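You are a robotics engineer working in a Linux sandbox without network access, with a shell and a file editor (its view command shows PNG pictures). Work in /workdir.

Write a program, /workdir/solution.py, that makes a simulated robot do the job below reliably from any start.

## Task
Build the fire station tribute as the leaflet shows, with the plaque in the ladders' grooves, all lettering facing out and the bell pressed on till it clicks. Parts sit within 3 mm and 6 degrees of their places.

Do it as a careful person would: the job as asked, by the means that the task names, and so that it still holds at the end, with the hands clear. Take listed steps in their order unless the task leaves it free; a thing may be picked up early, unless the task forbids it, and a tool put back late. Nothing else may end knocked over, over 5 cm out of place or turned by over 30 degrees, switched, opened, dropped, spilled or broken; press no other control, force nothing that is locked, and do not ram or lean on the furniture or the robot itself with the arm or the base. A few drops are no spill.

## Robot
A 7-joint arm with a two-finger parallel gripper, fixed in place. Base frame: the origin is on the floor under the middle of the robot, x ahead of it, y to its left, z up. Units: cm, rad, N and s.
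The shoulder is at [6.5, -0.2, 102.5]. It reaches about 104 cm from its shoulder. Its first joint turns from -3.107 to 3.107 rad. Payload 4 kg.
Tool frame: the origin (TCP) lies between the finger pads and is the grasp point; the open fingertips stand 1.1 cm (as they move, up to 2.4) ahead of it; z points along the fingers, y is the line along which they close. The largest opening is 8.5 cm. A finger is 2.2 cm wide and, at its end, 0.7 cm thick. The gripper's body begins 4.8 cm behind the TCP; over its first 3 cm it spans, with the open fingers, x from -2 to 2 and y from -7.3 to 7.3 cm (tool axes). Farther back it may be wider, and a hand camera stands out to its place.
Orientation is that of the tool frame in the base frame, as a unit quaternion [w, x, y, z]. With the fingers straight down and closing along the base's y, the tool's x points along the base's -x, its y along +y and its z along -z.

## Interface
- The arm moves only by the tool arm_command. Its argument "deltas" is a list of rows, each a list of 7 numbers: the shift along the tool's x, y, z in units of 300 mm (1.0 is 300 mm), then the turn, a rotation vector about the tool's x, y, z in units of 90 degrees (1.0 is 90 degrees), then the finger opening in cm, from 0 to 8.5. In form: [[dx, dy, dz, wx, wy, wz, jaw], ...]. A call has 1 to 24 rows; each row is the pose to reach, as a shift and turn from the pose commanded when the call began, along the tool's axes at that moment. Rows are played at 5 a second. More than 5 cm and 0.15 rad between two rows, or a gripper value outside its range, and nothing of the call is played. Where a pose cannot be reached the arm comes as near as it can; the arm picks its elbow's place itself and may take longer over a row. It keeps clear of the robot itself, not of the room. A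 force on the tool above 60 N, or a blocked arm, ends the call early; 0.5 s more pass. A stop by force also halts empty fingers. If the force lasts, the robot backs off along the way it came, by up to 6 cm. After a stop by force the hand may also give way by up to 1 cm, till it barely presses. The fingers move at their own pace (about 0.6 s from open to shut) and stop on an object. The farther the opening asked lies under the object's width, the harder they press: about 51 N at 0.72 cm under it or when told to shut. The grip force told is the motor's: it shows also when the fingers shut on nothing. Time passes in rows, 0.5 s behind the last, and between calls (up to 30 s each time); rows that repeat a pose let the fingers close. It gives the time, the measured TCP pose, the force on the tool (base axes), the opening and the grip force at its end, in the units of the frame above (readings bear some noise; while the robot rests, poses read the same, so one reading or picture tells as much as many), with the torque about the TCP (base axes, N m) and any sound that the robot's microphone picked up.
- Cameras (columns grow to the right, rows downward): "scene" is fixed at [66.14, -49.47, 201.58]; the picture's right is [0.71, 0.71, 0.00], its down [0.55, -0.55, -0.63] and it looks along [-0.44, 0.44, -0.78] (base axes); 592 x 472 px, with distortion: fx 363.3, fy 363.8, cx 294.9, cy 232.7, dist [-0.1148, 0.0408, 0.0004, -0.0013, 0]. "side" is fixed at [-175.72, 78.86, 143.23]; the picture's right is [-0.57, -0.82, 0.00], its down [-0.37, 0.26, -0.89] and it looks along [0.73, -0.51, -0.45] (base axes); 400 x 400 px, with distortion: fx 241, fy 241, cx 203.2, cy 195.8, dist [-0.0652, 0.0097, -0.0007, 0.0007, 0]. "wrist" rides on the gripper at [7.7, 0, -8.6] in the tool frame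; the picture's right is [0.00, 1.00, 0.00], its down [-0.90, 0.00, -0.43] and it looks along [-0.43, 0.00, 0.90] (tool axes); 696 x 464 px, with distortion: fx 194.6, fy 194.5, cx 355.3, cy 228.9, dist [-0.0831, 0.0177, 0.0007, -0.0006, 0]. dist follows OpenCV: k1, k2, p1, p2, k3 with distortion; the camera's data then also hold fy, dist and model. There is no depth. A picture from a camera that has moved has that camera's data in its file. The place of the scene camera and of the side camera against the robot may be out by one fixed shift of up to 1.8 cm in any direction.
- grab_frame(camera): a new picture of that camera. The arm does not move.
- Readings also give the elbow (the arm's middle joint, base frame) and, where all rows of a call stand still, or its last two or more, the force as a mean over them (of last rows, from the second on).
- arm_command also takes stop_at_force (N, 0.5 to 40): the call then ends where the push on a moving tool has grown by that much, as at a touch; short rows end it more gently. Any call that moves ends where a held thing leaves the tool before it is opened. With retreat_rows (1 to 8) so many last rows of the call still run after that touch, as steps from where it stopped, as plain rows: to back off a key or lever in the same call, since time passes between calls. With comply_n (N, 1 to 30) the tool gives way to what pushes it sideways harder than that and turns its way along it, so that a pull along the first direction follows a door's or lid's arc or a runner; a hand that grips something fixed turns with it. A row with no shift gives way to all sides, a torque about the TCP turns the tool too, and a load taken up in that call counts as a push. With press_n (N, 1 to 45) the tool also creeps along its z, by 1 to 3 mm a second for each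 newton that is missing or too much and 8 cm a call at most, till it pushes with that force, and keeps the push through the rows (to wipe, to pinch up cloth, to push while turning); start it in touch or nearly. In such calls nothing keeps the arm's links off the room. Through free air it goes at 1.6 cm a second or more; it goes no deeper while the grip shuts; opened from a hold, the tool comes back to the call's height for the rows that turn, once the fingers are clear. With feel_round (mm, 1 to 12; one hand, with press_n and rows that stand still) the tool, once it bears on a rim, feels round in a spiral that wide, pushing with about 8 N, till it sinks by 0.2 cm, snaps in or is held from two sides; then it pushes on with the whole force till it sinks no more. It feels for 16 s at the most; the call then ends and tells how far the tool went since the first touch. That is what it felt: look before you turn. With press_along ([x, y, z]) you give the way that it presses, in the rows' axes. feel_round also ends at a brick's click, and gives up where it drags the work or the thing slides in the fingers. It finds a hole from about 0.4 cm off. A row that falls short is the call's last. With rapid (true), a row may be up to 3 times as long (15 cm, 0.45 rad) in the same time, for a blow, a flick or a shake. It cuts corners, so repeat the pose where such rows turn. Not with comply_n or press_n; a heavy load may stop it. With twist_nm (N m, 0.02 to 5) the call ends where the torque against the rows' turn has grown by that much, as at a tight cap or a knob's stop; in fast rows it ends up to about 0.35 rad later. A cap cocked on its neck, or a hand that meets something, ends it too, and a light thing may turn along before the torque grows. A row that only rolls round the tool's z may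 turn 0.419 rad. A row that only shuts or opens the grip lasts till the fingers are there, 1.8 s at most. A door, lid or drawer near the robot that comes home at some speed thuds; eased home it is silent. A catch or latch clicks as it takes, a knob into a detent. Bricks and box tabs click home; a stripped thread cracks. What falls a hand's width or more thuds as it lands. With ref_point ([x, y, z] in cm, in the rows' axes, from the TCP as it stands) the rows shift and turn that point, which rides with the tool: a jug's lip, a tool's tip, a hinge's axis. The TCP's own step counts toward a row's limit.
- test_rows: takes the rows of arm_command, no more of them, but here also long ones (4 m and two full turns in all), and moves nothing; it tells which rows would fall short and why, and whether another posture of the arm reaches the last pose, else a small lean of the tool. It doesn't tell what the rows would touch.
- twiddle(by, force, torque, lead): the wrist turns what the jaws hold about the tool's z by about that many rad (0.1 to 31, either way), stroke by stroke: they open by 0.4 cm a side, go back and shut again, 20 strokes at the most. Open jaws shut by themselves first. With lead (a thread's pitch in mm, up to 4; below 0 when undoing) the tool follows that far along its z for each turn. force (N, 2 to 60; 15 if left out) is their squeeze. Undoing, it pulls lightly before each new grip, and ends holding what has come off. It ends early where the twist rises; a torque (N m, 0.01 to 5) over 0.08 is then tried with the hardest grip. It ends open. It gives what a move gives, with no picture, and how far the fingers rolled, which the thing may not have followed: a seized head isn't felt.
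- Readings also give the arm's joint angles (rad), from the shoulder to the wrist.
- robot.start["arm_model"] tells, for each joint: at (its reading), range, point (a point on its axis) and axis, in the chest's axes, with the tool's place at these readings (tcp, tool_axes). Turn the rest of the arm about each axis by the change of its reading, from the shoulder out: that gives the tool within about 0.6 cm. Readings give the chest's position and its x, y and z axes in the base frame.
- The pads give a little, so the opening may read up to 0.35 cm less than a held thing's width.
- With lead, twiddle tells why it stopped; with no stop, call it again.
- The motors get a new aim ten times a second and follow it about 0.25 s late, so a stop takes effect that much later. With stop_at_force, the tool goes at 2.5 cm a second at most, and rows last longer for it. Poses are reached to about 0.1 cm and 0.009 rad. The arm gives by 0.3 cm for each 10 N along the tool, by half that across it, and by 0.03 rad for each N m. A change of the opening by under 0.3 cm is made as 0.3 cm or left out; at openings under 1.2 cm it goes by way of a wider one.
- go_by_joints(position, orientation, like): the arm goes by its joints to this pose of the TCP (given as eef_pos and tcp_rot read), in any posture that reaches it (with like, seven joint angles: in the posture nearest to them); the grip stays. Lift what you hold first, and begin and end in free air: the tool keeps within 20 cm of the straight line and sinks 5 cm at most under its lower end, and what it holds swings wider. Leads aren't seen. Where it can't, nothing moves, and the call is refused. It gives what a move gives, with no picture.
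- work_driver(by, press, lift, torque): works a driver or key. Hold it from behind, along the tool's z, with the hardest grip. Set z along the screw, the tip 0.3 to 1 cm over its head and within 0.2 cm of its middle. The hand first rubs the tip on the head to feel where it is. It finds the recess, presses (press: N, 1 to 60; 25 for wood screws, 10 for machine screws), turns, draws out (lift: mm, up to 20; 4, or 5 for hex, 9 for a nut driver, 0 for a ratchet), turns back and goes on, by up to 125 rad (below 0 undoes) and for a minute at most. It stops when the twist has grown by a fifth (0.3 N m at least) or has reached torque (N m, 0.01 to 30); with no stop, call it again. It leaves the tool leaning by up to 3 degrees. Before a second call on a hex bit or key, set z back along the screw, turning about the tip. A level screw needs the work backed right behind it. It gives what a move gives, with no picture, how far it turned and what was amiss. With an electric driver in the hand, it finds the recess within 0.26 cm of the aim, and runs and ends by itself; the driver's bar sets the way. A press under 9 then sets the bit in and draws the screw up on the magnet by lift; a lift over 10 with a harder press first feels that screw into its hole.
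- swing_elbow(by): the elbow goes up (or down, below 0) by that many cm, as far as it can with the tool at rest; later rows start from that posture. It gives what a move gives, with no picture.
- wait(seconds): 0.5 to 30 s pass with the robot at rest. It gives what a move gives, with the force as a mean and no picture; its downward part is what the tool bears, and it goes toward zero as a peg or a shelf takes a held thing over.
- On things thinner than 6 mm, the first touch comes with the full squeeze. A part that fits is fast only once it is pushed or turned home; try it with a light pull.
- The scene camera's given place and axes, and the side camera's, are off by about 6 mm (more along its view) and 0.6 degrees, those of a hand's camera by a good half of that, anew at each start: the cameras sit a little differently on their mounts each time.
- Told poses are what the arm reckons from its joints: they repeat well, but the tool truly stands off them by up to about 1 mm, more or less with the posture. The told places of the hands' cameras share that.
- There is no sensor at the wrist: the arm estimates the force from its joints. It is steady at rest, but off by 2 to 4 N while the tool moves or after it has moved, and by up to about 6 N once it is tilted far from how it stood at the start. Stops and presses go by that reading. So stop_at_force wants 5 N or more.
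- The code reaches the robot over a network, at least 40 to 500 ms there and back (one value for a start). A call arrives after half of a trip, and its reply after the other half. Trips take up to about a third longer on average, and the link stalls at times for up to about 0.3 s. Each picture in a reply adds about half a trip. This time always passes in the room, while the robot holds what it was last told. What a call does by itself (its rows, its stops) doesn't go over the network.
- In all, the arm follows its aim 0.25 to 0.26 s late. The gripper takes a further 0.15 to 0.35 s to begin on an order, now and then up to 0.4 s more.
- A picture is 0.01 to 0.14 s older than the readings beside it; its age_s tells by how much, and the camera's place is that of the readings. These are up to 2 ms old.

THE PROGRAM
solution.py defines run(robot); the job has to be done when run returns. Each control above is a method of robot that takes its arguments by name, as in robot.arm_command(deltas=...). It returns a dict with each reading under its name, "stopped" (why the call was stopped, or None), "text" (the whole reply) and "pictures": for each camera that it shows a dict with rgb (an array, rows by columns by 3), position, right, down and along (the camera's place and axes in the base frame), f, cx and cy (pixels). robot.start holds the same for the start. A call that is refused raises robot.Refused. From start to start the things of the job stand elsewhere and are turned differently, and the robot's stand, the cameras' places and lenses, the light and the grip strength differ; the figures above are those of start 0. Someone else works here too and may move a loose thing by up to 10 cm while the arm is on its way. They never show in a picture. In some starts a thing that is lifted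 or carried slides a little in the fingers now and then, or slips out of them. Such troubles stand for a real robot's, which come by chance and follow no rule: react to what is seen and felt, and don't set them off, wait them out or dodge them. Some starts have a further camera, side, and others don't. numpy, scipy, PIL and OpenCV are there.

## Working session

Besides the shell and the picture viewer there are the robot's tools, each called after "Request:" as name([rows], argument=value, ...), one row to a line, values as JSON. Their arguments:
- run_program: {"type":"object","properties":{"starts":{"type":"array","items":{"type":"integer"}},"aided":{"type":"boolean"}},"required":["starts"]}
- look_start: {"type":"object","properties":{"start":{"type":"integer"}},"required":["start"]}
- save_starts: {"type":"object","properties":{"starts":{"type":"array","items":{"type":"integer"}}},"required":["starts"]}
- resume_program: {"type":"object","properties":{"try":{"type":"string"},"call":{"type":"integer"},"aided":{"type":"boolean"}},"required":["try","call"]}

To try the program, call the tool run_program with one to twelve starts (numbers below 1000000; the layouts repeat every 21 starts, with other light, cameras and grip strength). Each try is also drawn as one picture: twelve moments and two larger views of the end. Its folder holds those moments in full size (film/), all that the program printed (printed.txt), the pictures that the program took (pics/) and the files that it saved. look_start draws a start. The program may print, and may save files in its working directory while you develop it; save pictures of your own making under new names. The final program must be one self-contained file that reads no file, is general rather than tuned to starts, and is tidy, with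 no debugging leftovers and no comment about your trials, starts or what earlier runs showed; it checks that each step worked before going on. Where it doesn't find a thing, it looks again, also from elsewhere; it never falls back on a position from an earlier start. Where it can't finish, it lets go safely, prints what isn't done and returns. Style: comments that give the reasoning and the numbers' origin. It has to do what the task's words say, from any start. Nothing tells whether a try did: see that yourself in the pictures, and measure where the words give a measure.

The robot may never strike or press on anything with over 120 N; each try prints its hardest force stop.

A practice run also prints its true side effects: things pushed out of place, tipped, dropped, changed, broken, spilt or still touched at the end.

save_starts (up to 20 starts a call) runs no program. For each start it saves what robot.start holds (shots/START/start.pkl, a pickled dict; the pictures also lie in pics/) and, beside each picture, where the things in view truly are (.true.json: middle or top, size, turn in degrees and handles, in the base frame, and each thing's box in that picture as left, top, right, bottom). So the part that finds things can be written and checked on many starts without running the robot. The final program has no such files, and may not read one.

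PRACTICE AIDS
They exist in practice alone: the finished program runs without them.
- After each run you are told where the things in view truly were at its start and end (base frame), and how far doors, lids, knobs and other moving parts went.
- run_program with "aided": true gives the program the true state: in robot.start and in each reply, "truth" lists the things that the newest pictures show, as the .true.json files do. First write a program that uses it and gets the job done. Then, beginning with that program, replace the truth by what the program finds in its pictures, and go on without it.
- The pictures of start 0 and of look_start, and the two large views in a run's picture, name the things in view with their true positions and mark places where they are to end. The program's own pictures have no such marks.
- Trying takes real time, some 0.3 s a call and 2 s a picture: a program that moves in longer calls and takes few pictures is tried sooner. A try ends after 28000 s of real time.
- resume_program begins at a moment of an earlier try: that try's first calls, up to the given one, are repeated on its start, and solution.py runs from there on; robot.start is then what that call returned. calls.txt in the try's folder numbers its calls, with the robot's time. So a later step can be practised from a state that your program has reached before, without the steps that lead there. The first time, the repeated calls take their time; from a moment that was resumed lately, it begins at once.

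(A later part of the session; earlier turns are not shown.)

```bash
cd /workdir && cat src/h_bench.py
```

```text
# ---------------------------------------------------------------------------------------------
# The bench: where everything is
# ---------------------------------------------------------------------------------------------

LEVEL = [0.3, 0.3, 0, 0, 0, 8]                  # how a fit may move a part that lies flat
ANYHOW = [0.3, 0.3, 0.2, 6, 6, 8]               # and one that may lean
SLOTTED = [0.15, 0.15, 0.1, 4, 4, 4]            # and one that leans on its foot in a slot
SLAB_TURNS = [SAME, rot_x(180), rot_y(180), rot_z(180)]
SURE = 0.38                                     # right shapes meet 0.45 to 0.8 of their edges


class Bench:
    """What is known of the base, the stands and the parts."""

    def __init__(self, base):
        self.base, self.board = base, base @ shift(0, -4)
        self.parts = kit()
        # The leaflet's left end, right end and foot; till it is measured, all behind the board.
        self.leaflet = -50, 50, 17.5

    def things(self, *but):
        """Everything on the board but those parts, as (shape, pose)."""
        return ([(BASE, self.base)]
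                + [(p.stand, p.stand_pose) for p in self.parts if p.stand_pose is not None]
                + [(p.shape, p.pose) for p in self.parts if p.pose is not None and p not in but])

    def missing(self):
        return [part for part in self.parts if part.pose is None]

    def blockers(self, *but):
        return np.concatenate([apply(pose, shape.triangles) for shape, pose in self.things(*but)])

    def clearance(self, points, slack, *but):
        """How near the points come to anything but those parts."""
        (x, y, z), (left, right, foot) = apply(inv(self.board), points).T, self.leaflet
        # The leaflet leans back by 36 degrees.
        gaps = np.minimum(z - TABLE, np.maximum.reduce(
            [0.81 * (foot - y) + 0.58 * (z + 0.6), left - x, x - right]))
        # The board's height is known best, and a touch does it no harm, so it gets less margin.
        for shape, pose in [(BOARD, shift(z=-0.06) @ self.board), *self.things(*but)]:
            local = apply(inv(pose), points)
            near = ((local > shape.corners.min(0) - 2) & (local < shape.corners.max(0) + 2)).all(1)
            if near.any():
                gaps[near] = np.minimum(gaps[near], shape.outside(local[near]))
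        return (gaps - slack).min()

    def measure_leaflet(self, views):
        """The paper is the one wide patch on the table behind the board."""
        x, y = np.meshgrid(np.arange(-50, 50, 0.5), np.arange(17.5, 26, 0.25))
        table = apply(self.board, np.stack([x, y, np.full_like(x, TABLE)], -1))
        paper = (votes(views, table, ["any"])[0][0] > 0.6).astype(np.uint8)
        paper = cv2.morphologyEx(paper, cv2.MORPH_OPEN, np.ones((5, 17), np.uint8)) > 0
        if paper.any(0).sum() * 0.5 > 25:
            # Shade may hide an end, so the sheet is given an A3 page's 42 cm from either.
            left, right = x[paper].min(), x[paper].max()
            self.leaflet = min(left, right - 42) - 1, max(right, left + 42) + 1, y[paper].min() - 1

    def home(self, part):
        return self.base @ part.home

    def seats(self, part):
        """The slots that the part goes into, as (pose, depth), its own place first."""
        seats = [(self.home(part), part.depth)]
        if part.stand is not None:
            seats += [(p.stand_pose, p.stand.corners[:, 2].max()) for p in self.parts
                      if p.stand is part.stand and p.stand_pose is not None]
        return seats

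    def seat_of(self, part, pose):
        """The slot that the part stands in when so posed, whichever way round or up, or None."""
        ends = apply(pose, [[0, 0, 0], [0, 0, part.size[2]]])
        return next((seat for seat in self.seats(part) if abs(pose[2, 2]) > 0.95
                     and norm(ends - seat[0][:3, 3]).min() < 0.5), None)

    def in_place(self, part):
        """The task allows 3 mm and 6 degrees; a third of that is left for the camera's error."""
        if part.pose is None:
            return False
        home = self.home(part)
        pose = min((part.pose @ twin for twin in part.twins), key=lambda p: distance(p, home)[1])
        turned = np.degrees(np.arccos(np.clip(pose[2, 2], -1, 1)))
        if part.shape is not BELL:
            turned = distance(pose, home)[1]
        return norm(apply(pose, part.middle) - apply(home, part.middle)) < 0.22 and turned < 4

    def astray(self, part):
        """Whether the part lies on the base, but not in its slot."""
        return (part.pose is not None and self.on_base(part.centre)
                and self.seat_of(part, part.pose) is None)

    def doubt(self):
        """Has every placed part looked at again, but for those that another locks in."""
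        for part in [part for part in self.parts if not part.locked]:
            part.confirmed = False

    def flattened(self, part, pose):
        """The pose set flat on the surface or seat that it nearly lies on, or None."""
        up = pose[2, :3]
        axis = np.eye(3)[np.abs(up).argmax()] * np.sign(up[np.abs(up).argmax()])
        pose = pose @ part.turned(spin(np.degrees(np.cross(axis, up))))
        lowest = apply(inv(self.base) @ pose, part.shape.corners)[:, 2].min()
        floors = np.array([0, TABLE, 1.2, TIER, part.home[2, 3]])
        drop = floors[np.abs(floors - lowest).argmin()] - lowest
        return shift(z=drop) @ pose if abs(drop) < 0.25 and axis @ up > 0.995 else None

    def refit(self, part, views, pose, blockers, slotted=False):
        """The pose refined: flat, unless a leaning pose meets clearly more of its edges."""
        pivot = shift(*apply(pose, [0, 0, 0] if slotted else part.middle))
        free, met = fit(views, part.shape, pose, SLOTTED if slotted else ANYHOW, (3, 2, 1.5, 1),
                        blockers, pivot)
        flats = [flat for flat in (self.flattened(part, free), self.flattened(part, pose))
                 if flat is not None]
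        for flat in flats:
            level, level_met = fit(views, part.shape, flat, LEVEL, (2, 1, 1), blockers, pivot)
            if level_met > met - 0.1:
                return level, level_met
        if self.seat_of(part, free) is None:
            # A part neither hangs in the air nor reaches into what it lies on.
            gap = self.clearance(apply(free, part.shape.skin(0.3)), 0, part)
            met -= np.interp(gap, [-0.55, -0.25, 0.3, 0.45], [0.45, 0, 0, 0.15])
        return free, met

    def move_base(self, pose):
        """Notes the base's new place on the board; what is on the base has gone along."""
        pose = shift(z=self.board[2, 3] - pose[2, 3]) @ pose
        for part in self.parts:
            if part.pose is not None and self.on_base(part.centre):
                part.pose = pose @ inv(self.base) @ part.pose
        self.base = pose

    def on_base(self, point):
        return norm((point - self.base[:3, 3])[:2]) < 8.7

    def anchor(self, views):
        """Follows the base, which is loose; False if no view shows it about where it was.

        Told poses are only good to 1 mm, so each view is then shifted till it agrees.
        """
        blockers = self.blockers()
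        fits = [(view, *fit([view], BASE + POCKETS, self.base, [0.2, 0.2, 0.03, 0, 0, 0.5],
                            (5, 3, 2, 1, 1), blockers)) for view in views]
        trace("anchor", None, met=np.array([f[2] for f in fits]), d=np.array([pose_step(inv(self.base) @ f[1])[[0, 1, 2, 5]] for f in fits]).ravel())
        fits = [(view, pose) for view, pose, met in fits if met > SURE - 0.05]
        if fits:
            self.move_base(fits[-1][1])
        for view, pose in fits:
            view.camera = self.base @ inv(pose) @ view.camera
        return bool(fits)

    def ground(self, views, patch, *but):
        """The ground round a patch, with room for those parts, as the nearest views show it."""
        middle = patch.mean(0)
        near = best_views(views, apply(self.board, [*middle, 1]), 5)
        half = np.abs(patch - middle).max(0) + max([3] + [norm(p.size) / 2 + 0.7 for p in but])
        return Ground(near, self.board, self.things(*but), middle, half, 15) if near else None

    def surroundings(self, part, pose, radius):
        """A round patch about the place of the part in this pose."""
        rings = [polygon(r, 24) for r in np.linspace(0, radius, 8)]
        return apply(inv(self.board) @ pose, part.middle)[:2] + np.concatenate(rings)

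    def shade(self, part, views, pose):
        """The share of the part, so posed, that shows its colour."""
        return tint(views, apply(pose, part.core), part.colour, self.blockers(part))[0]

    def refined(self, part, views, pose):
        """The best fit about a rough pose: (pose, edges met)."""
        blockers, options, seat = self.blockers(part), [pose], self.seat_of(part, pose)
        if seat is None:
            patch = self.surroundings(part, pose, 2)
            ground = self.ground(views, patch, part)
            if ground:
                # What has fallen may have rolled on since, or have been taken for the wrong side up.
                rests = [(inv(self.board) @ pose, 5)] + [(side, 2) for side in ANY_SIDE] * part.fallen
                options += [guess for rest, count in rests
                            for _, guess in ground.guesses(part, part.shape, patch, [rest], 0, count)
                            if part.apart(guess, pose) > 0.7]
        elif part.stand is not None:
            plumb = min((seat[0] @ part.turned(turn) for turn in SLAB_TURNS),
                        key=lambda option: distance(option, pose)[1])
            # A slot's play lets a tall part lean by up to 5 degrees and a plate by 12, and stay so.
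            most = 12 if part.shape is PLATE else 5
            options += [shift(*seat[0][:3, 3]) @ spin(lean * seat[0][:3, 0])
                        @ shift(*-seat[0][:3, 3]) @ plumb for lean in (-most, 0, most)]
        if part.shape is LADDER:
            alike = SLAB_TURNS if part.fallen else turns(180)
            options = [option @ part.turned(turn) for option, turn in product(options, alike)]
        pose, met = max((self.refit(part, views, option, blockers, seat is not None)
                         for option in options), key=lambda result: result[1])
        if part.shape is HYDRANT:
            pose, met = self.refit(part, views, caps_aligned(views, pose, blockers), blockers)
        if part.shape is PLAQUE and seat is not None and seat[1] == part.depth:
            # The grooves leave it no play, and so few edges show that a free fit may go astray.
            held, held_met = fit(views, PLAQUE, plumb, [0.03] * 3 + [0.2] * 3, (1.5, 1), blockers)
            if held_met > met - 0.08:
                pose, met = held, held_met
        if part.shape is BELL and pose[2, 2] < 0.9:
            pose = pose @ rot_z(heading(pose[2, :2]))       # its first grip is to lie level
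        return pose, met

    def examine(self, part, views):
        """Refines the part's pose from close views; False if they don't show it there."""
        pose, met = self.refined(part, views, part.pose)
        # Black hides the edges between a part's own faces, so the right colour counts as well.
        shade = self.shade(part, views, pose)
        trace("examine", part, met=met, shade=shade)
        if met + 0.2 * (shade - 0.5) < SURE:
            return False
        part.pose = self.right_way_round(part, pose, views) if part.lettered else pose
        return True

    def match(self, part, ground, patch, any_side):
        """The part's best fit on the patch: (hull score, edges met, pose)."""
        racked = part.stand is not None and part.stand_pose is None
        shape = part.shape + part.stand if racked else part.shape
        guesses = ground.guesses(part, shape, patch, [SAME], 0, 6)
        if any_side and not racked:
            guesses += (ground.guesses(part, shape, patch, ANY_SIDE, 0, 8)
                        + ground.guesses(part, shape, patch, ANY_SIDE, 45, 16))
        blockers, views, results = self.blockers(part), ground.views[:4], [(0, 0, None)]

        def attempt(score, pose):
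            pose, met = (self.refit(part, views, pose, blockers) if any_side and not racked
                         else fit(views, shape, pose, LEVEL, (3, 2, 1), blockers))
            results.append((score, met, pose))
            results.sort(key=lambda result: -result[1] - 0.2 * result[0])

        for score, pose in guesses:
            if score > max(0.2, max(score for score, _ in guesses) - 0.2):
                attempt(score, pose)
        # The hull is too coarse to tell a part's heading well, or one end from the other.
        for turn in (180, 20, -20, 0) if results[0][1] > 0.2 else ():
            score, _, pose = results[0]
            pivot = shift(*apply(pose, part.middle))
            attempt(score, pivot @ rot_z(turn) @ inv(pivot) @ pose)
        return results[0]

    def unexplained(self, views, on_board=True):
        """Patches that nothing known accounts for, on the board or within 9 cm of its ends."""
        return Ground(views, self.board, self.things(), (0, 0), (47, 20), 0).footprints(on_board)

    def candidates(self, views, patches, any_side):
        """Where missing parts may be, on the patches or in free slots: (part, ground, its fit)."""
        missing = self.missing()
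        for patch in patches if missing else []:
            ground, fits = self.ground(views, patch), {}
            for part in missing if ground else []:
                if part.shape not in fits:
                    fits[part.shape] = self.match(part, ground, patch, any_side)
                yield part, ground, fits[part.shape]
        for part in missing if any_side else []:
            for seat, _ in self.seats(part):
                taken = any(norm(pose[:3, 3] - seat[:3, 3]) < 1
                            for shape, pose in self.things() if shape is part.shape)
                ground = not taken and self.ground(views, self.surroundings(part, seat, 3))
                if ground:
                    pose, met = self.refined(part, ground.views[:4], seat)
                    yield part, ground, (ground.score(part, pose), met, pose)

    def identify(self, views, patches, any_side):
        """Gives missing parts their best matches, the surest first; tells whether it found any."""
        missing, matches = self.missing(), []
        for part, ground, (score, met, pose) in self.candidates(views, patches, any_side):
            if met > 0.3:
                # Right matches come to over 0.75, given a start for the ladder's open shape.
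                shade = self.shade(part, ground.views, pose)
                merit = met + 0.4 * score + 0.2 * shade + 0.12 * (part.shape is LADDER)
                merit -= 0.06 * sum(norm(apply(pose, part.middle) - old) < 3 for old in part.absent)
                trace("match", part, pose=pose, score=score, met=met, shade=shade, merit=merit, up=pose[2, :3])
                if merit > 0.66:
                    matches.append((merit, part, pose))
        for _, part, pose in sorted(matches, key=lambda match: -match[0]):
            taken = any(other.shape.outside(apply(inv(other.pose) @ pose, part.core)).min() < 0
                        for other in missing if other.pose is not None)
            if part.pose is None and not taken:
                part.pose, part.fallen = pose, part.fallen or any_side
                if part.stand is not None and part.stand_pose is None:
                    part.stand_pose = pose
        return any(part.pose is not None for part in missing)

    def forget_moved(self, views):
        """Gives up the parts in whose place the views show bare ground, and none of their edges."""
        for part in self.parts:
            if part.pose is not None and not part.locked:
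                blockers = self.blockers(part)
                shade, seen = tint(views, apply(part.pose, part.core), part.sign, blockers)
                if seen > 0.6 and shade < 0.35:
                    near, tight = best_views(views, part.centre, 3), [0.05] * 3 + [1] * 3
                    if fit(near, part.shape, part.pose, tight, (1.5, 1), blockers)[1] < SURE:
                        trace("moved", part, shade=shade, seen=seen)
                        part.lose()

    def right_way_round(self, part, pose, views):
        """Of a plate's four like poses, the one that has the lettering where it is seen."""
        poses = [pose @ part.turned(turn) for turn in turns(180)]
        faces = [lettering(views, part, option, self.blockers(part)) for option in poses]
        # A blank face's contrast is about 0.025 and a lettered one's over 0.06.
        front, back = (0.04 if face is None else face.std() for face in faces)
        side = int(back > 1.2 * front)
        pose, face = poses[side], faces[side]
        trace("letters", part, front=front * 100, back=back * 100)
        if face is not None and part.face is None:
            part.face = face
        elif part.fallen:
            # It was first seen upright in its stand; only a fall can have turned it on its head.
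            poses = pose, pose @ part.turned(rot_y(180))
            if face is not None:
                likeness = [cv2.matchTemplate(option, part.face[3:-3, 3:-3], cv2.TM_CCOEFF_NORMED)
                            for option in (face, face[::-1, ::-1].copy())]
                trace("upright", part, upright=likeness[0].max(), inverted=likeness[1].max())
                pose = poses[int(likeness[1].max() > likeness[0].max())]
            elif part.last is not None:
                # Lying on its face, it has most likely turned the shorter way.
                pose = min(poses, key=lambda option: distance(option, part.last)[1])
        return pose
```

```bash
cd /workdir && cat src/i_plan.py
```

```text
# ---------------------------------------------------------------------------------------------
# Planning: how to hold a part, where to set it down on the way, and how to get there
# ---------------------------------------------------------------------------------------------

# With its camera on the low side the hand can lean by 30 degrees only, so standing a fallen part
# up takes another 60 to the other side.
MOST_LEAN = 64
CARRY = 6.3                                     # clears the tallest loose part, wherever it is


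class Hold:
    """One way to hold a part; frame is the tool's pose in the part's frame.

    Without a grip, the pads meet the part wherever it is widest, and it may turn between them.
    A flush hold takes a thin part that lies flat, with no more than the pads' lowest corners.
    """

    def __init__(self, part, frame, width, cost, grip=None, flush=False):
        self.part, self.frame, self.width, self.cost = part, frame, width, cost
        self.grip, self.flush = grip, flush
        self.closed = round(width + 0.1, 1)
        # Open pads clear a face by 4.5 mm, and the bell's lip by 3.
        self.opening = round(max(self.closed, 2.6 * (part.shape is BELL)) + 0.8, 1)

    @cached_property
    def back(self):
        """How far back along the tool the open fingers are clear of the part."""
        return tip_ahead(self.opening) - apply(inv(self.frame), self.part.corners)[:, 2].min() + 0.9

    @cached_property
    def sound(self):
        """Whether the pads bear on enough of the patch, and the hand touches nothing else."""
        if self.grip and not self.flush:
            x, _, z = apply(inv(self.frame), self.grip.patch).T
            borne = np.mean((np.abs(x) < 1.1) & (np.abs(z - tip_ahead(self.closed) + 1.9) < 1.9))
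            if borne < min(0.3 / self.grip.area, 0.5):
                return False
        points, slack = hand_points(self.closed)
        return (self.part.shape.outside(apply(self.frame, points)) - slack / 2).min() > 0

    def centred(self, pose):
        """The part's pose in the tool once the pads have centred and squared it."""
        if self.grip is None:
            return pose
        faces = pose @ self.grip.frame
        spot = apply(faces, apply(inv(faces), [0, 0, tip_ahead(self.closed) - 0.4]) * [1, 0, 1])
        turn = np.degrees(np.cross(faces[:3, 1], [0, np.sign(faces[1, 1]), 0]))
        if self.part.shape in (HYDRANT, BELL):
            turn[2] = 0                         # a round part isn't turned by the pads
        return shift(spot[0], 0, spot[2]) @ spin(turn) @ shift(*-spot) @ pose


@lru_cache(None)
def holds(part):
    """The ways to hold the part, cheapest first: straight from above, deep, by the first grip."""
    found = []
    for grip, lean, flip in product(part.grips, (-8, 8, *range(-180, 180, 15)), (0, 180)):
        turn, tip = rot_y(lean) @ DOWN @ rot_z(flip), tip_ahead(grip.width)
        sideways, _, ahead = (grip.frame @ turn)[1, :3].round(3)
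        for rank, aim in enumerate(grip.aims):
            cost = grip.cost + 0.035 * min(abs(lean), 90) + 0.1 * rank
            found += [Hold(part, aim @ turn @ shift(z=past - tip), grip.width,
                           cost - (0.3 if past > 0 else 1.5) * past, grip)
                      for past in np.arange(grip.deepest, -0.9, -0.25)]
            if part.size[1] < 0.6 and abs(ahead) > 0.45 and abs(aim[1, 3]) < 0.01:
                # The pads' lowest corners stop 0.7 mm short of the face on which the part lies.
                corner = shift(y=np.sign(ahead) * (part.size[1] / 2 - 0.07)) @ aim @ turn
                found.append(Hold(part, corner @ shift(-1.1 * np.sign(sideways * ahead), 0, -tip),
                                  grip.width, cost - 0.2, grip, flush=True))
    return sorted(found, key=lambda hold: hold.cost)


def pinches(part):
    """Holds from above for the part just as it lies, by any two opposite spots; the best first."""
    skin, found = apply(part.pose, part.shape.skin(0.15)), []
    for yaw, lean in product(range(0, 180, 10), (0, -10, 10, -22, 22)):
        tool = shift(*part.centre) @ rot_z(yaw) @ rot_y(lean) @ DOWN
        local = apply(inv(tool), skin)
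        for x in np.arange(local[:, 0].min(), local[:, 0].max() + 0.3, 0.6):
            strip = local[np.abs(local[:, 0] - x) < 1.1]
            for depth in np.arange(0.3, 3, 0.15):
                tip = strip[:, 2].min() + depth
                # What only the pads' rims would meet doesn't count as held.
                inside = strip[strip[:, 2] < tip]
                borne = inside[(inside[:, 2] < tip - 0.15) & (np.abs(inside[:, 0] - x) < 0.9)]
                low, high = inside[:, 1].min(), inside[:, 1].max()
                left, right = borne[borne[:, 1] < low + 0.08], borne[borne[:, 1] > high - 0.08]
                if not (len(left) and len(right) and 0.3 < high - low < OPEN - 1):
                    continue
                # The line between the two spots must lie well inside the pads' cone of friction.
                skew = norm((left.mean(0) - right.mean(0))[[0, 2]]) / (high - low)
                if skew < 0.45:
                    frame = tool @ shift(x, (low + high) / 2, tip - tip_ahead(high - low))
                    cost = (3 * skew + 0.02 * abs(lean) + 0.15 * abs(x) - 0.8 * min(depth, 1)
                            + 2 / np.sqrt(min(len(left), len(right))))
                    found += [Hold(part, inv(part.pose) @ frame @ flip, high - low, cost)
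                              for flip in turns(180)]
    return sorted(found, key=lambda hold: hold.cost)


class Station:
    """A pose in which the part can be let go, and how deep it sits there.

    A part that is let go aslant goes on to another station by itself.
    """

    def __init__(self, pose, depth=0.0, stand=None, final=False, toll=0.0, then=None, shunned=()):
        self.pose, self.depth, self.stand, self.final = pose, depth, stand, final
        self.toll, self.then, self.shunned = toll, then or self, shunned
        self.tried = {}

    def room(self, bench, hold):
        """How far the hand stays from everything else when it holds the part here, or -1."""
        tool = self.pose @ hold.frame
        if -tool[2, 2] < np.cos(np.radians(MOST_LEAN)):
            return -1
        before, above = tool @ shift(z=-hold.back), shift(z=self.depth + 0.9) @ tool
        if not (hold.sound and all(map(within_reach, (tool, before, above)))):
            return -1
        least = np.inf
        for pose, gap in ((tool, hold.closed), (tool, hold.opening), (before, hold.opening)):
            points, slack = hand_points(gap)
            least = min(least, bench.clearance(apply(pose, points), slack, hold.part))
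            if least < 0.12:
                return -1
        return least

    def cost(self, bench, hold):
        """What the hold costs here: tight places, a lean, a wound wrist and past failures count."""
        if hold not in self.tried:
            room, tool = self.room(bench, hold), self.pose @ hold.frame
            self.tried[hold] = np.inf if room < 0 else (
                0.3 * max(0, 0.4 - room) + 1 + tool[2, 2] + 0.1 * (unfold(tool)[5] / 150) ** 2
                + 0.2 * (not within_reach(tool, 3))
                + 0.6 * sum(np.less(distance(tool, old), (1.2, 12)).all() for old in self.shunned))
        return self.tried[hold]


def best_hold(bench, options, start, end, limit=np.inf):
    """The cheapest of the holds that serves at both stations, if under the limit: (cost, hold)."""
    best = limit, None
    for hold in options:
        # A seat is tight, so the hold counts double there.
        own = hold.cost * (2 if end.final else 1) + end.toll
        if own >= best[0]:
            break
        if own + start.cost(bench, hold) < best[0]:
            cost = own + start.cost(bench, hold) + end.cost(bench, hold)
            best = min(best, (cost, hold), key=lambda entry: entry[0])
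    return best


def free_spot(bench, part, near):
    """A roomy place for the part on the board, at an easy distance from the robot."""
    spots = apply(bench.board, [(x, y, 0) for x in range(-31, 32, 2) for y in range(-11, 8, 2)])
    others = np.concatenate([apply(pose, shape.skin(1.0)) for shape, pose in bench.things(part)])
    room = norm(spots[:, None, :2] - others[:, :2]).min(1)
    worth = (np.minimum(room, 8) - 0.08 * np.abs(norm(spots[:, :2] - SHOULDER[:2]) - 52)
             - 0.02 * norm(spots - near))
    return spots[worth.argmax()]


def resting(part, turned, spot):
    """The pose in which the part, turned so, touches the board with its middle over the spot."""
    pose = shift(*-apply(turned, part.middle)) @ turned
    return shift(*spot - UP * apply(pose, part.shape.corners)[:, 2].min()) @ pose


def on_board(part, rest, spot, step=90):
    """The poses in which the part touches the board at the spot, turned so but for its heading."""
    level = rot_z(heading(spot - SHOULDER) - heading(rest[:3, int(abs(rest[2, 0]) > 0.7)]))
    return [resting(part, turn @ level @ rest, spot) for turn in turns(step)]


def aslant(part, rest, other, angle, spot):
    """Stations from which the part falls on to the rest: it leans by the angle towards another."""
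    tilt = spin(angle * unit(np.cross(other[2, :3], rest[2, :3])))
    return [Station(pose, toll=0.5, then=Station(resting(part, pose @ inv(tilt), spot)))
            for pose in on_board(part, rest @ tilt, spot)]


def stopovers(bench, part):
    """Where the part may be set down on the way: its slots, and the board, any way round."""
    seats, spot = bench.seats(part), free_spot(bench, part, part.centre)
    stations = [Station(seats[0][0] @ rot_z(180), part.depth)] if part.shape is LADDER else []
    for pose, depth in seats[1:]:
        if bench.clearance(apply(pose, part.core[part.core[:, 2] > depth + 0.3]), 0, part) > 0.1:
            stations += [Station(pose @ turn, depth, part.stand) for turn in turns(180)]
    # What came to lie some other way, such as a round part on its side, will lie so again.
    other_way = all(rest[2, :3] @ part.pose[2, :3] < 0.9 for rest in part.rests)
    for rest in part.rests + [part.pose] * other_way:
        # A part that needs a stand topples at a touch on the bare board.
        toll = 1.5 * (part.stand is not None and abs(rest[2, 2]) > 0.5)
        stations += [Station(pose, toll=toll) for pose in on_board(part, rest, spot)]
        if part.slant and abs(rest[2, 2]) < 0.6:
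            stations += aslant(part, SAME, rest, part.slant, spot)
            if part.pose[2, 2] < -0.6:
                stations += aslant(part, rest, part.pose, 30, spot)
    return stations


def first_leg(bench, part, start):
    """The first leg of the cheapest way to the part's place: (hold, station), or None.

    Setting the part down costs 2.5, as much as a hold that leans by 35 degrees at the seat.
    """
    twins = part.twins if len(part.twins) < 4 else turns(90)
    goals = [Station(bench.home(part) @ twin, part.depth, final=True) for twin in twins]
    # A part that lies askew is known less well, so it is first set down and looked at again.
    askew = not start.depth and np.abs(part.pose[2, :3]).max() < 0.99
    least, best, layer, stations = np.inf, None, [(0.0, start, None)], None
    for leg in range(4):
        for (spent, here, first), goal in product(layer, goals if leg or not askew else []):
            cost, hold = best_hold(bench, holds(part), here, goal, least - spent)
            if hold:
                least, best = spent + cost, first or (hold, goal)
        layer = [entry for entry in layer if entry[0] + 2.5 < least]
        if not layer or leg == 3:
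            break
        stations, reached = stations or stopovers(bench, part), []
        for there in stations:
            way = least, None, None
            for spent, here, first in layer:
                cost, hold = best_hold(bench, holds(part), here, there, way[0] - spent - 2.5)
                if hold:
                    way = spent + cost + 2.5, there.then, first or (hold, there)
            reached.append(way)
        layer = sorted((way for way in reached if way[1]), key=lambda way: way[0])
    return best


def fetch(bench, part, start, options):
    """The cheapest leg by one of the holds into the open, if possible on to a rest; or None."""
    as_it_lies = on_board(part, part.pose, free_spot(bench, part, part.centre))
    least, leg = np.inf, None
    for there in [*stopovers(bench, part), *(Station(pose, toll=1) for pose in as_it_lies)]:
        cost, hold = best_hold(bench, [] if there.depth else options, start, there, least)
        if hold:
            least, leg = cost, (hold, there)
    return leg


def blocked(bench, part):
    """Whether the hand has no room at the part's place."""
    goal = Station(bench.home(part), part.depth)
    return all(goal.room(bench, hold) < 0 for hold in holds(part))


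def plan(bench, part, aside):
    """The next pick, towards the part's place or just aside: (hold, from, to), or None.

    A part that no proper hold fits where it lies, or that they keep failing on, is pinched.
    """
    if not aside and blocked(bench, part):
        return None
    seat = bench.seat_of(part, part.pose)
    start = Station(part.pose, seat[1] if seat else 0.0, shunned=part.shunned)
    leg = fetch(bench, part, start, holds(part)) if aside else first_leg(bench, part, start)
    if leg is None or (len(part.shunned) % 4 == 3 and not seat):
        usable = (hold for hold in pinches(part) if start.cost(bench, hold) < np.inf)
        leg = fetch(bench, part, start, list(islice(usable, 80))) or leg
    return leg and (leg[0], start, leg[1])


def obstacle(bench, part):
    """The neighbour that is most in the hand's way at the part, or at its place; or None."""
    at_place = not bench.astray(part) and blocked(bench, part)
    spot = apply(bench.home(part) if at_place else part.pose, part.middle)

    def margin(other):
        # The hand widens upwards, at about 45 degrees.
        offsets = apply(other.pose, other.core) - spot
        return (norm(offsets[:, :2]) - np.clip(offsets[:, 2], 0, 6)).min()

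    return min((other for other in bench.parts if other is not part and other.pose is not None
                and not other.locked and margin(other) < 4),
               key=lambda other: margin(other) + 3 * other.confirmed, default=None)


def route(bench, start, goal, gap, jaw, held):
    """Corners of a free way for the tool: up, across and down, as low as is safe; or None.

    On the way across, the opening goes from gap to jaw.  held is None, or a part and its pose in
    the tool frame.
    """
    carried = apply(held[1], held[0].shape.skin(0.4)) if held else np.zeros((0, 3))
    leaving, crossing, arriving = (
        (np.r_[points, carried], np.r_[slack, np.zeros(len(carried))])
        for points, slack in (hand_points(gap), hand_points(gap, jaw), hand_points(jaw)))

    def room(pose, hand):
        return bench.clearance(apply(pose, hand[0]), hand[1], *held[:1] if held else ())

    def free(a, b, hand, least):
        return all(within_reach(pose, 0) and room(pose, hand) > least
                   for pose in between(a, b, 1.5))

    def raised(pose, level):
        lowest = apply(pose, crossing[0])[:, 2].min() - bench.base[2, 3]
        return pose if lowest > level else drawn_in(shift(z=level - lowest) @ pose)

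    # At its ends the way may be as tight as they are.
    first, last = min(room(start, leaving), 0.7) - 0.1, min(room(goal, arriving), 0.7) - 0.1
    if distance(start, goal)[0] < 3 and free(start, goal, crossing, min(first, last)):
        return [goal]
    for level in np.arange(CARRY, 26, 1.5):
        up, over = raised(start, level), raised(goal, level)
        if (up is None or over is None or not free(start, up, leaving, first)
                or not free(goal, over, arriving, last)):
            continue
        least = 0.9
        if level > 22:
            least = min(least, room(up, crossing) - 0.1, room(over, crossing) - 0.1)
        halfway = drawn_in(fold((unfold(up) + unfold(over)) / 2))
        for corners in [[up, over]] + [[up, halfway, over]] * (halfway is not None):
            if all(free(a, b, crossing, least) for a, b in zip(corners, corners[1:])):
                return corners + [goal]
    return None
```

```bash
cd /workdir && cat src/a_geom.py src/b_view.py
```

```text
from functools import cached_property, lru_cache
from itertools import islice, product

import cv2
import numpy as np
from scipy.spatial import ConvexHull
from scipy.spatial.transform import Rotation

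# ---------------------------------------------------------------------------------------------
# Poses are 4 x 4 matrices.  Lengths are in cm, and angles in degrees unless they are called rad.
# ---------------------------------------------------------------------------------------------

UP = np.array([0.0, 0.0, 1.0])
SAME = np.eye(4)


def shift(x=0.0, y=0.0, z=0.0):
    pose = np.eye(4)
    pose[:3, 3] = x, y, z
    return pose


def spin(rotvec):
    pose = np.eye(4)
    pose[:3, :3] = Rotation.from_rotvec(np.radians(rotvec)).as_matrix()
    return pose


def rot_x(angle):
    return spin([angle, 0, 0])


def rot_y(angle):
    return spin([0, angle, 0])


def rot_z(angle):
    return spin([0, 0, angle])


def inv(pose):
    return np.linalg.inv(pose)


def apply(pose, points):
    return np.asarray(points, float) @ pose[:3, :3].T + pose[:3, 3]


def step_pose(six):
    """The pose for a shift and a rotation vector."""
    return shift(*six[:3]) @ spin(six[3:])


def pose_step(pose):
    """The shift and rotation vector of a pose."""
    return np.r_[pose[:3, 3], np.degrees(Rotation.from_matrix(pose[:3, :3]).as_rotvec())]


def wrap(angle):
    return (angle + 180) % 360 - 180


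def heading(vector):
    return np.degrees(np.arctan2(vector[1], vector[0]))


def norm(vectors):
    return np.linalg.norm(vectors, axis=-1)


def unit(vectors):
    return vectors / np.maximum(norm(vectors), 1e-12)[..., None]


# ---------------------------------------------------------------------------------------------
# Shapes
# ---------------------------------------------------------------------------------------------

class Shape:
    """A solid as flat faces, with the edges that a camera may see and convex blocks round it.

    An edge row holds its two ends and the normals of the two faces that meet there.  A crease
    shows from every side; any other edge only where it lies on the outline.  A block is given
    by its corners.
    """

    def __init__(self, faces=(), edges=(), crease=(), blocks=()):
        self.faces = [np.asarray(face, float) for face in faces]
        self.edges = np.asarray(edges, float).reshape(-1, 4, 3)
        self.crease = np.asarray(crease, bool)
        self.blocks = list(blocks)

    def __add__(self, other):
        return Shape(self.faces + other.faces, np.r_[self.edges, other.edges],
                     np.r_[self.crease, other.crease], self.blocks + other.blocks)

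    def at(self, pose):
        edges = self.edges @ pose[:3, :3].T
        edges[:, :2] += pose[:3, 3]
        return Shape([apply(pose, face) for face in self.faces], edges, self.crease,
                     [apply(pose, block) for block in self.blocks])

    @cached_property
    def triangles(self):
        return np.array([t for face in self.faces for t in triangulate(face)]).reshape(-1, 3, 3)

    @cached_property
    def corners(self):
        return np.concatenate(self.blocks)

    @cached_property
    def planes(self):
        """The blocks' face planes in one table, and the row where each block begins."""
        tables = [np.unique(ConvexHull(block).equations.round(4), axis=0) for block in self.blocks]
        return np.concatenate(tables), np.cumsum([0] + [len(t) for t in tables[:-1]])

    def outside(self, points):
        """How far, at least, each point lies outside; below 0 inside."""
        planes, starts = self.planes
        heights = planes[:, :3] @ points.T + planes[:, 3:]
        return np.maximum.reduceat(heights, starts).min(0)

    @lru_cache(None)
    def skin(self, spacing):
        """Points all over the surface, edges and corners among them."""
        points = []
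        for a, b, c in self.triangles:
            count = int(np.ceil(max(norm(b - a), norm(c - b), norm(a - c)) / spacing))
            i, j = np.triu_indices(count + 1)
            points.append(a + np.outer(i, b - a) / count + np.outer(count - j, c - a) / count)
        points = np.concatenate(points)
        # Of those that share a cell, the one farthest from the middle is kept.
        points = points[np.argsort(-norm(points - self.corners.mean(0)))]
        return points[np.unique(np.round(points / spacing), axis=0, return_index=True)[1]]


def triangulate(face):
    """Cuts a flat polygon into triangles by clipping its ears."""
    normal = np.cross(face, np.roll(face, -1, 0)).sum(0) if len(face) > 4 else None
    corners, triangles = list(face), []
    while len(corners) > 3:
        for i in range(len(corners)):
            ear = np.array([corners[i - 2], corners[i - 1], corners[i]])
            if normal is None:
                break
            sides = np.roll(ear, -1, 0) - ear
            inside = np.cross(sides, np.array(corners)[:, None] - ear) @ normal > 1e-9
            if np.cross(sides[0], sides[1]) @ normal > 0 and not inside.all(1).any():
                break
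        triangles.append(ear)
        del corners[i - 1]
    return triangles + [np.array(corners)]


def walls(outline):
    """The corners of an anticlockwise outline, the next corners and the outward normals."""
    a = np.c_[np.asarray(outline, float), np.zeros(len(outline))]
    b = np.roll(a, -1, 0)
    return a, b, unit(np.cross(b - a, UP))


def prism(outline, low, high):
    a, b, out = walls(outline)
    lo, hi = low * UP, high * UP
    faces, edges = [a + hi, (a + lo)[::-1]], []
    for i in range(len(a)):
        faces.append([a[i] + lo, b[i] + lo, b[i] + hi, a[i] + hi])
        edges += [[a[i] + hi, b[i] + hi, out[i], UP], [a[i] + lo, b[i] + lo, out[i], -UP],
                  [a[i] + lo, a[i] + hi, out[i], out[i - 1]]]
    return Shape(faces, edges, [True] * len(edges), [np.r_[a + lo, a + hi]])


def rim(outline, height):
    """The upper edges of a pocket."""
    a, b, out = walls(outline)
    edges = [[a[i] + height * UP, b[i] + height * UP, -out[i], UP] for i in range(len(a))]
    return Shape([], edges, [True] * len(edges))


def rectangle(length, width, x=0.0, y=0.0):
    return np.array([[-1, -1], [1, -1], [1, 1], [-1, 1]]) * [length / 2, width / 2] + [x, y]


def polygon(radius, sides):
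    angles = 2 * np.pi * np.arange(sides) / sides
    return radius * np.c_[np.cos(angles), np.sin(angles)]


def box(length, width, low, high, x=0.0, y=0.0):
    return prism(rectangle(length, width, x, y), low, high)


def lathe(profile, sides=16):
    """A turned solid from (radius, height) pairs, listed from the bottom up."""
    profile = np.array([(0, profile[0][1]), *profile, (0, profile[-1][1])], float)
    rings = [np.c_[polygon(r, sides), np.full(sides, z)] for r, z in profile]
    between = unit(np.c_[polygon(1, sides) + np.roll(polygon(1, sides), -1, 0), np.zeros(sides)])
    normals = [unit(between * dz - UP * dr) for dr, dz in np.diff(profile, axis=0)]
    faces, edges, crease = [rings[1][::-1], rings[-2]], [], []
    for k in range(1, len(profile) - 1):
        # Where the profile bends by under 50 degrees, the shading hardly changes.
        sharp = normals[k - 1][0] @ normals[k][0] < np.cos(np.radians(50))
        for i in range(sides):
            j = (i + 1) % sides
            edges.append([rings[k][i], rings[k][j], normals[k - 1][i], normals[k][i]])
            crease.append(sharp)
            if k < len(profile) - 2:
                faces.append([rings[k][i], rings[k][j], rings[k + 1][j], rings[k + 1][i]])
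                edges.append([rings[k][i], rings[k + 1][i], normals[k][i], normals[k][i - 1]])
                crease.append(False)
    blocks = [np.r_[low, high] for low, high in zip(rings, rings[1:]) if high[0, 2] > low[0, 2]]
    return Shape(faces, edges, crease, blocks)


def hidden(eye, points, triangles):
    """Which points have one of the triangles between them and the eye."""
    if not len(triangles) or not len(points):
        return np.zeros(len(points), bool)
    rays = points - eye
    a, b, c = (triangles - eye).transpose(1, 0, 2)
    volume = np.einsum("ij,ij->i", a, np.cross(b, c))
    keep = np.abs(volume) > 1e-9
    a, b, c, volume = a[keep], b[keep], c[keep], volume[keep]
    # A ray is a blend of the three corner rays; it passes the triangle if no share is negative,
    # and ends behind it if they add up to more than one.  0.5 % spares a point its own faces.
    shares = [rays @ (np.cross(p, q).T / volume) for p, q in ((b, c), (c, a), (a, b))]
    through = (shares[0] >= 0) & (shares[1] >= 0) & (shares[2] >= 0)
    return (through & (sum(shares) > 1.005)).any(1)


# ---------------------------------------------------------------------------------------------
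# Pictures, and fitting shapes to their edges
# ---------------------------------------------------------------------------------------------

# The hand camera in the tool frame, from the robot's description; calibration refines it.
MOUNT = np.eye(4)
MOUNT[:3] = np.c_[[0, 1, 0], unit(np.array([-0.9027, 0, -0.4303])),
                  unit(np.array([-0.4303, 0, 0.9027])), [7.7, 0, -8.6]]
NOTHING = np.zeros((0, 3, 3))


class View:
    """One picture with its camera's pose and lens."""

    def __init__(self, picture):
        axes = np.c_[picture["right"], picture["down"], picture["along"]]
        self.told = shift(*picture["position"])
        self.told[:3, :3] = Rotation.from_matrix(axes).as_matrix()
        self.camera = self.told
        self.tool = self.told @ inv(MOUNT)
        self.focal = np.array([picture["f"], picture.get("fy", picture["f"])])
        self.centre = np.array([picture["cx"], picture["cy"]])
        self.dist = np.asarray(picture.get("dist", np.zeros(5)), float)
        self.rgb = np.asarray(picture["rgb"], np.float32)
        self.gap, self.fingers = None, NOTHING

    @property
    def eye(self):
        return self.camera[:3, 3]

    def project(self, points):
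        local = (np.asarray(points, float) - self.eye) @ self.camera[:3, :3]
        depth = np.maximum(local[..., 2], 1e-3)
        x, y = (np.clip(local[..., i] / depth, -3, 3) for i in (0, 1))
        k1, k2, p1, p2, k3 = self.dist
        r2 = x * x + y * y
        gain = 1 + r2 * (k1 + r2 * (k2 + r2 * k3))
        bent = np.stack([x * gain + 2 * p1 * x * y + p2 * (r2 + 2 * x * x),
                         y * gain + 2 * p2 * x * y + p1 * (r2 + 2 * y * y)], -1)
        return bent * self.focal + self.centre

    def rays(self, pixels):
        lens = np.array([[self.focal[0], 0, self.centre[0]], [0, self.focal[1], self.centre[1]],
                         [0, 0, 1]])
        flat = cv2.undistortPoints(np.array(pixels, float).reshape(-1, 1, 2), lens, self.dist)
        return np.c_[flat[:, 0], np.ones(len(flat))] @ self.camera[:3, :3].T

    def inside(self, pixels, margin=2):
        size = np.array(self.rgb.shape[1::-1])
        return ((pixels > margin) & (pixels < size - 1 - margin)).all(-1)

    def sample(self, pixels, image=None):
        """Values at a 2-D array of pixel places."""
        pixels = pixels.astype(np.float32)
        return cv2.remap(self.rgb if image is None else image, pixels[..., 0], pixels[..., 1],
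                         cv2.INTER_CUBIC, borderMode=cv2.BORDER_REPLICATE)


def edge_points(view, shape, pose, blockers, spacing=2.0):
    """Points, some pixels apart, on the edges that the view shows: (points, directions)."""
    eye = apply(inv(pose), view.eye)
    a, b, n1, n2 = shape.edges.transpose(1, 0, 2)
    sight = unit(eye - (a + b) / 2)
    front1, front2 = (sight * n1).sum(1) > 0, (sight * n2).sum(1) > 0
    shown = np.where(shape.crease, front1 | front2, front1 != front2)
    a, b = a[shown], b[shown]
    length = norm(view.project(apply(pose, a)) - view.project(apply(pose, b)))
    count = np.clip(np.round(length / spacing), 1, 60).astype(int)
    owner = np.repeat(np.arange(len(a)), count)
    share = (np.arange(len(owner)) - (np.cumsum(count) - count)[owner] + 0.5) / count[owner]
    points = a[owner] + (b - a)[owner] * share[:, None]
    world = apply(pose, points)
    seen = (view.inside(view.project(world), 6) & ~hidden(eye, points, shape.triangles)
            & ~hidden(view.eye, world, np.r_[blockers, view.fingers]))
    return points[seen], unit(b - a)[owner][seen]


PROFILE_STEP = 0.25


def edge_profiles(view, points, directions, reach):
    """The colour change across each edge point: (pixels, normals, offsets, strengths)."""
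    pixels = view.project(points)
    along = unit(view.project(points + 0.01 * directions) - pixels)
    normals = along[:, ::-1] * [1, -1]
    offsets = np.arange(-reach - 0.75, reach + 0.76, PROFILE_STEP)
    line = pixels[:, None] + offsets[None, :, None] * normals[:, None]
    colours = sum(view.sample(line + side * along[:, None]) for side in (-0.9, 0, 0.9)) / 3
    change = colours[:, 6:] - colours[:, :-6]
    return pixels, normals, offsets[3:-3], norm(change) / 1.5


def edge_peaks(offsets, strengths, width):
    """The strongest change near each point: (offset in pixels, weight)."""
    middle = strengths[:, 1:-1]
    peak = (middle >= strengths[:, :-2]) & (middle > strengths[:, 2:])
    score = middle * peak * np.exp(-0.5 * (offsets[1:-1] / width) ** 2)
    rows, best = np.arange(len(score)), score.argmax(1) + 1
    # The middle of the peak's upper half is steadier under grain than its top.
    height = strengths[rows, best]
    near = np.abs(offsets - offsets[best][:, None]) <= 1.0
    mass = np.maximum(strengths - 0.7 * height[:, None], 0) * near + 1e-9
    found = (mass * offsets).sum(1) / mass.sum(1)
    weight = height ** 2 / (height ** 2 + 12.0 ** 2) * (score.max(1) > 0)
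    return found, weight


def adjust(sightings, poses_of, spread, widths, blockers=NOTHING):
    """Fits numbers x, each about 0 with the given spread, till shapes meet the pictures' edges.

    A sighting is a view and a shape; poses_of(x) gives the shape's pose for each.  Each round
    looks for edges within one of the widths (pixels).  Returns x and the share of edges met.
    """
    views, spread = [view for view, _ in sightings], np.maximum(spread, 1e-4)
    x, met = np.zeros(len(spread)), 0.0
    for width in widths:
        found = {}
        for i, ((view, shape), pose) in enumerate(zip(sightings, poses_of(x))):
            points, directions = edge_points(view, shape, pose, blockers)
            if len(points):
                pixels, normals, offsets, strengths = edge_profiles(
                    view, apply(pose, points), directions @ pose[:3, :3].T, 2 * width + 1)
                offset, weight = edge_peaks(offsets, strengths, width)
                found[i] = points, pixels + normals * offset[:, None], normals, weight
        if not found:
            return x, 0.0

        def errors(x):
            poses = poses_of(x)
            return np.concatenate([((views[i].project(apply(poses[i], points)) - seen) * across)
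                                   .sum(1) for i, (points, seen, across, _) in found.items()])

        weights = np.concatenate([entry[3] for entry in found.values()])
        error = errors(x)
        slopes = np.array([(errors(x + 1e-3 * e) - error) / 1e-3 for e in np.eye(len(x))]).T
        step = np.zeros(len(x))
        for _ in range(8):
            # Cauchy weights shed wrong edges; a right one is good to about a pixel.
            trust = weights / (1 + ((error + slopes @ step) / (0.35 * width)) ** 2)
            step = -np.linalg.solve(slopes.T @ (slopes * trust[:, None]) + np.diag(spread ** -2),
                                    slopes.T @ (trust * error) + x / spread ** 2)
        x = x + step
        met = np.mean(weights * np.exp(-((error + slopes @ step) / 0.8) ** 2))
    return x, met


def fit(views, shape, pose, spread, widths=(3, 2, 1, 1), blockers=NOTHING, frame=None):
    """The pose refined by the views, and the share of edges met.

    The spread tells how far it may shift and turn in the frame: by default level, at the shape.
    """
    frame = shift(*pose[:3, 3]) if frame is None else frame
    local = inv(frame) @ pose
    x, met = adjust([(view, shape) for view in views],
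                    lambda x: [frame @ step_pose(x) @ local] * len(views), spread, widths, blockers)
    return frame @ step_pose(x) @ local, met
```

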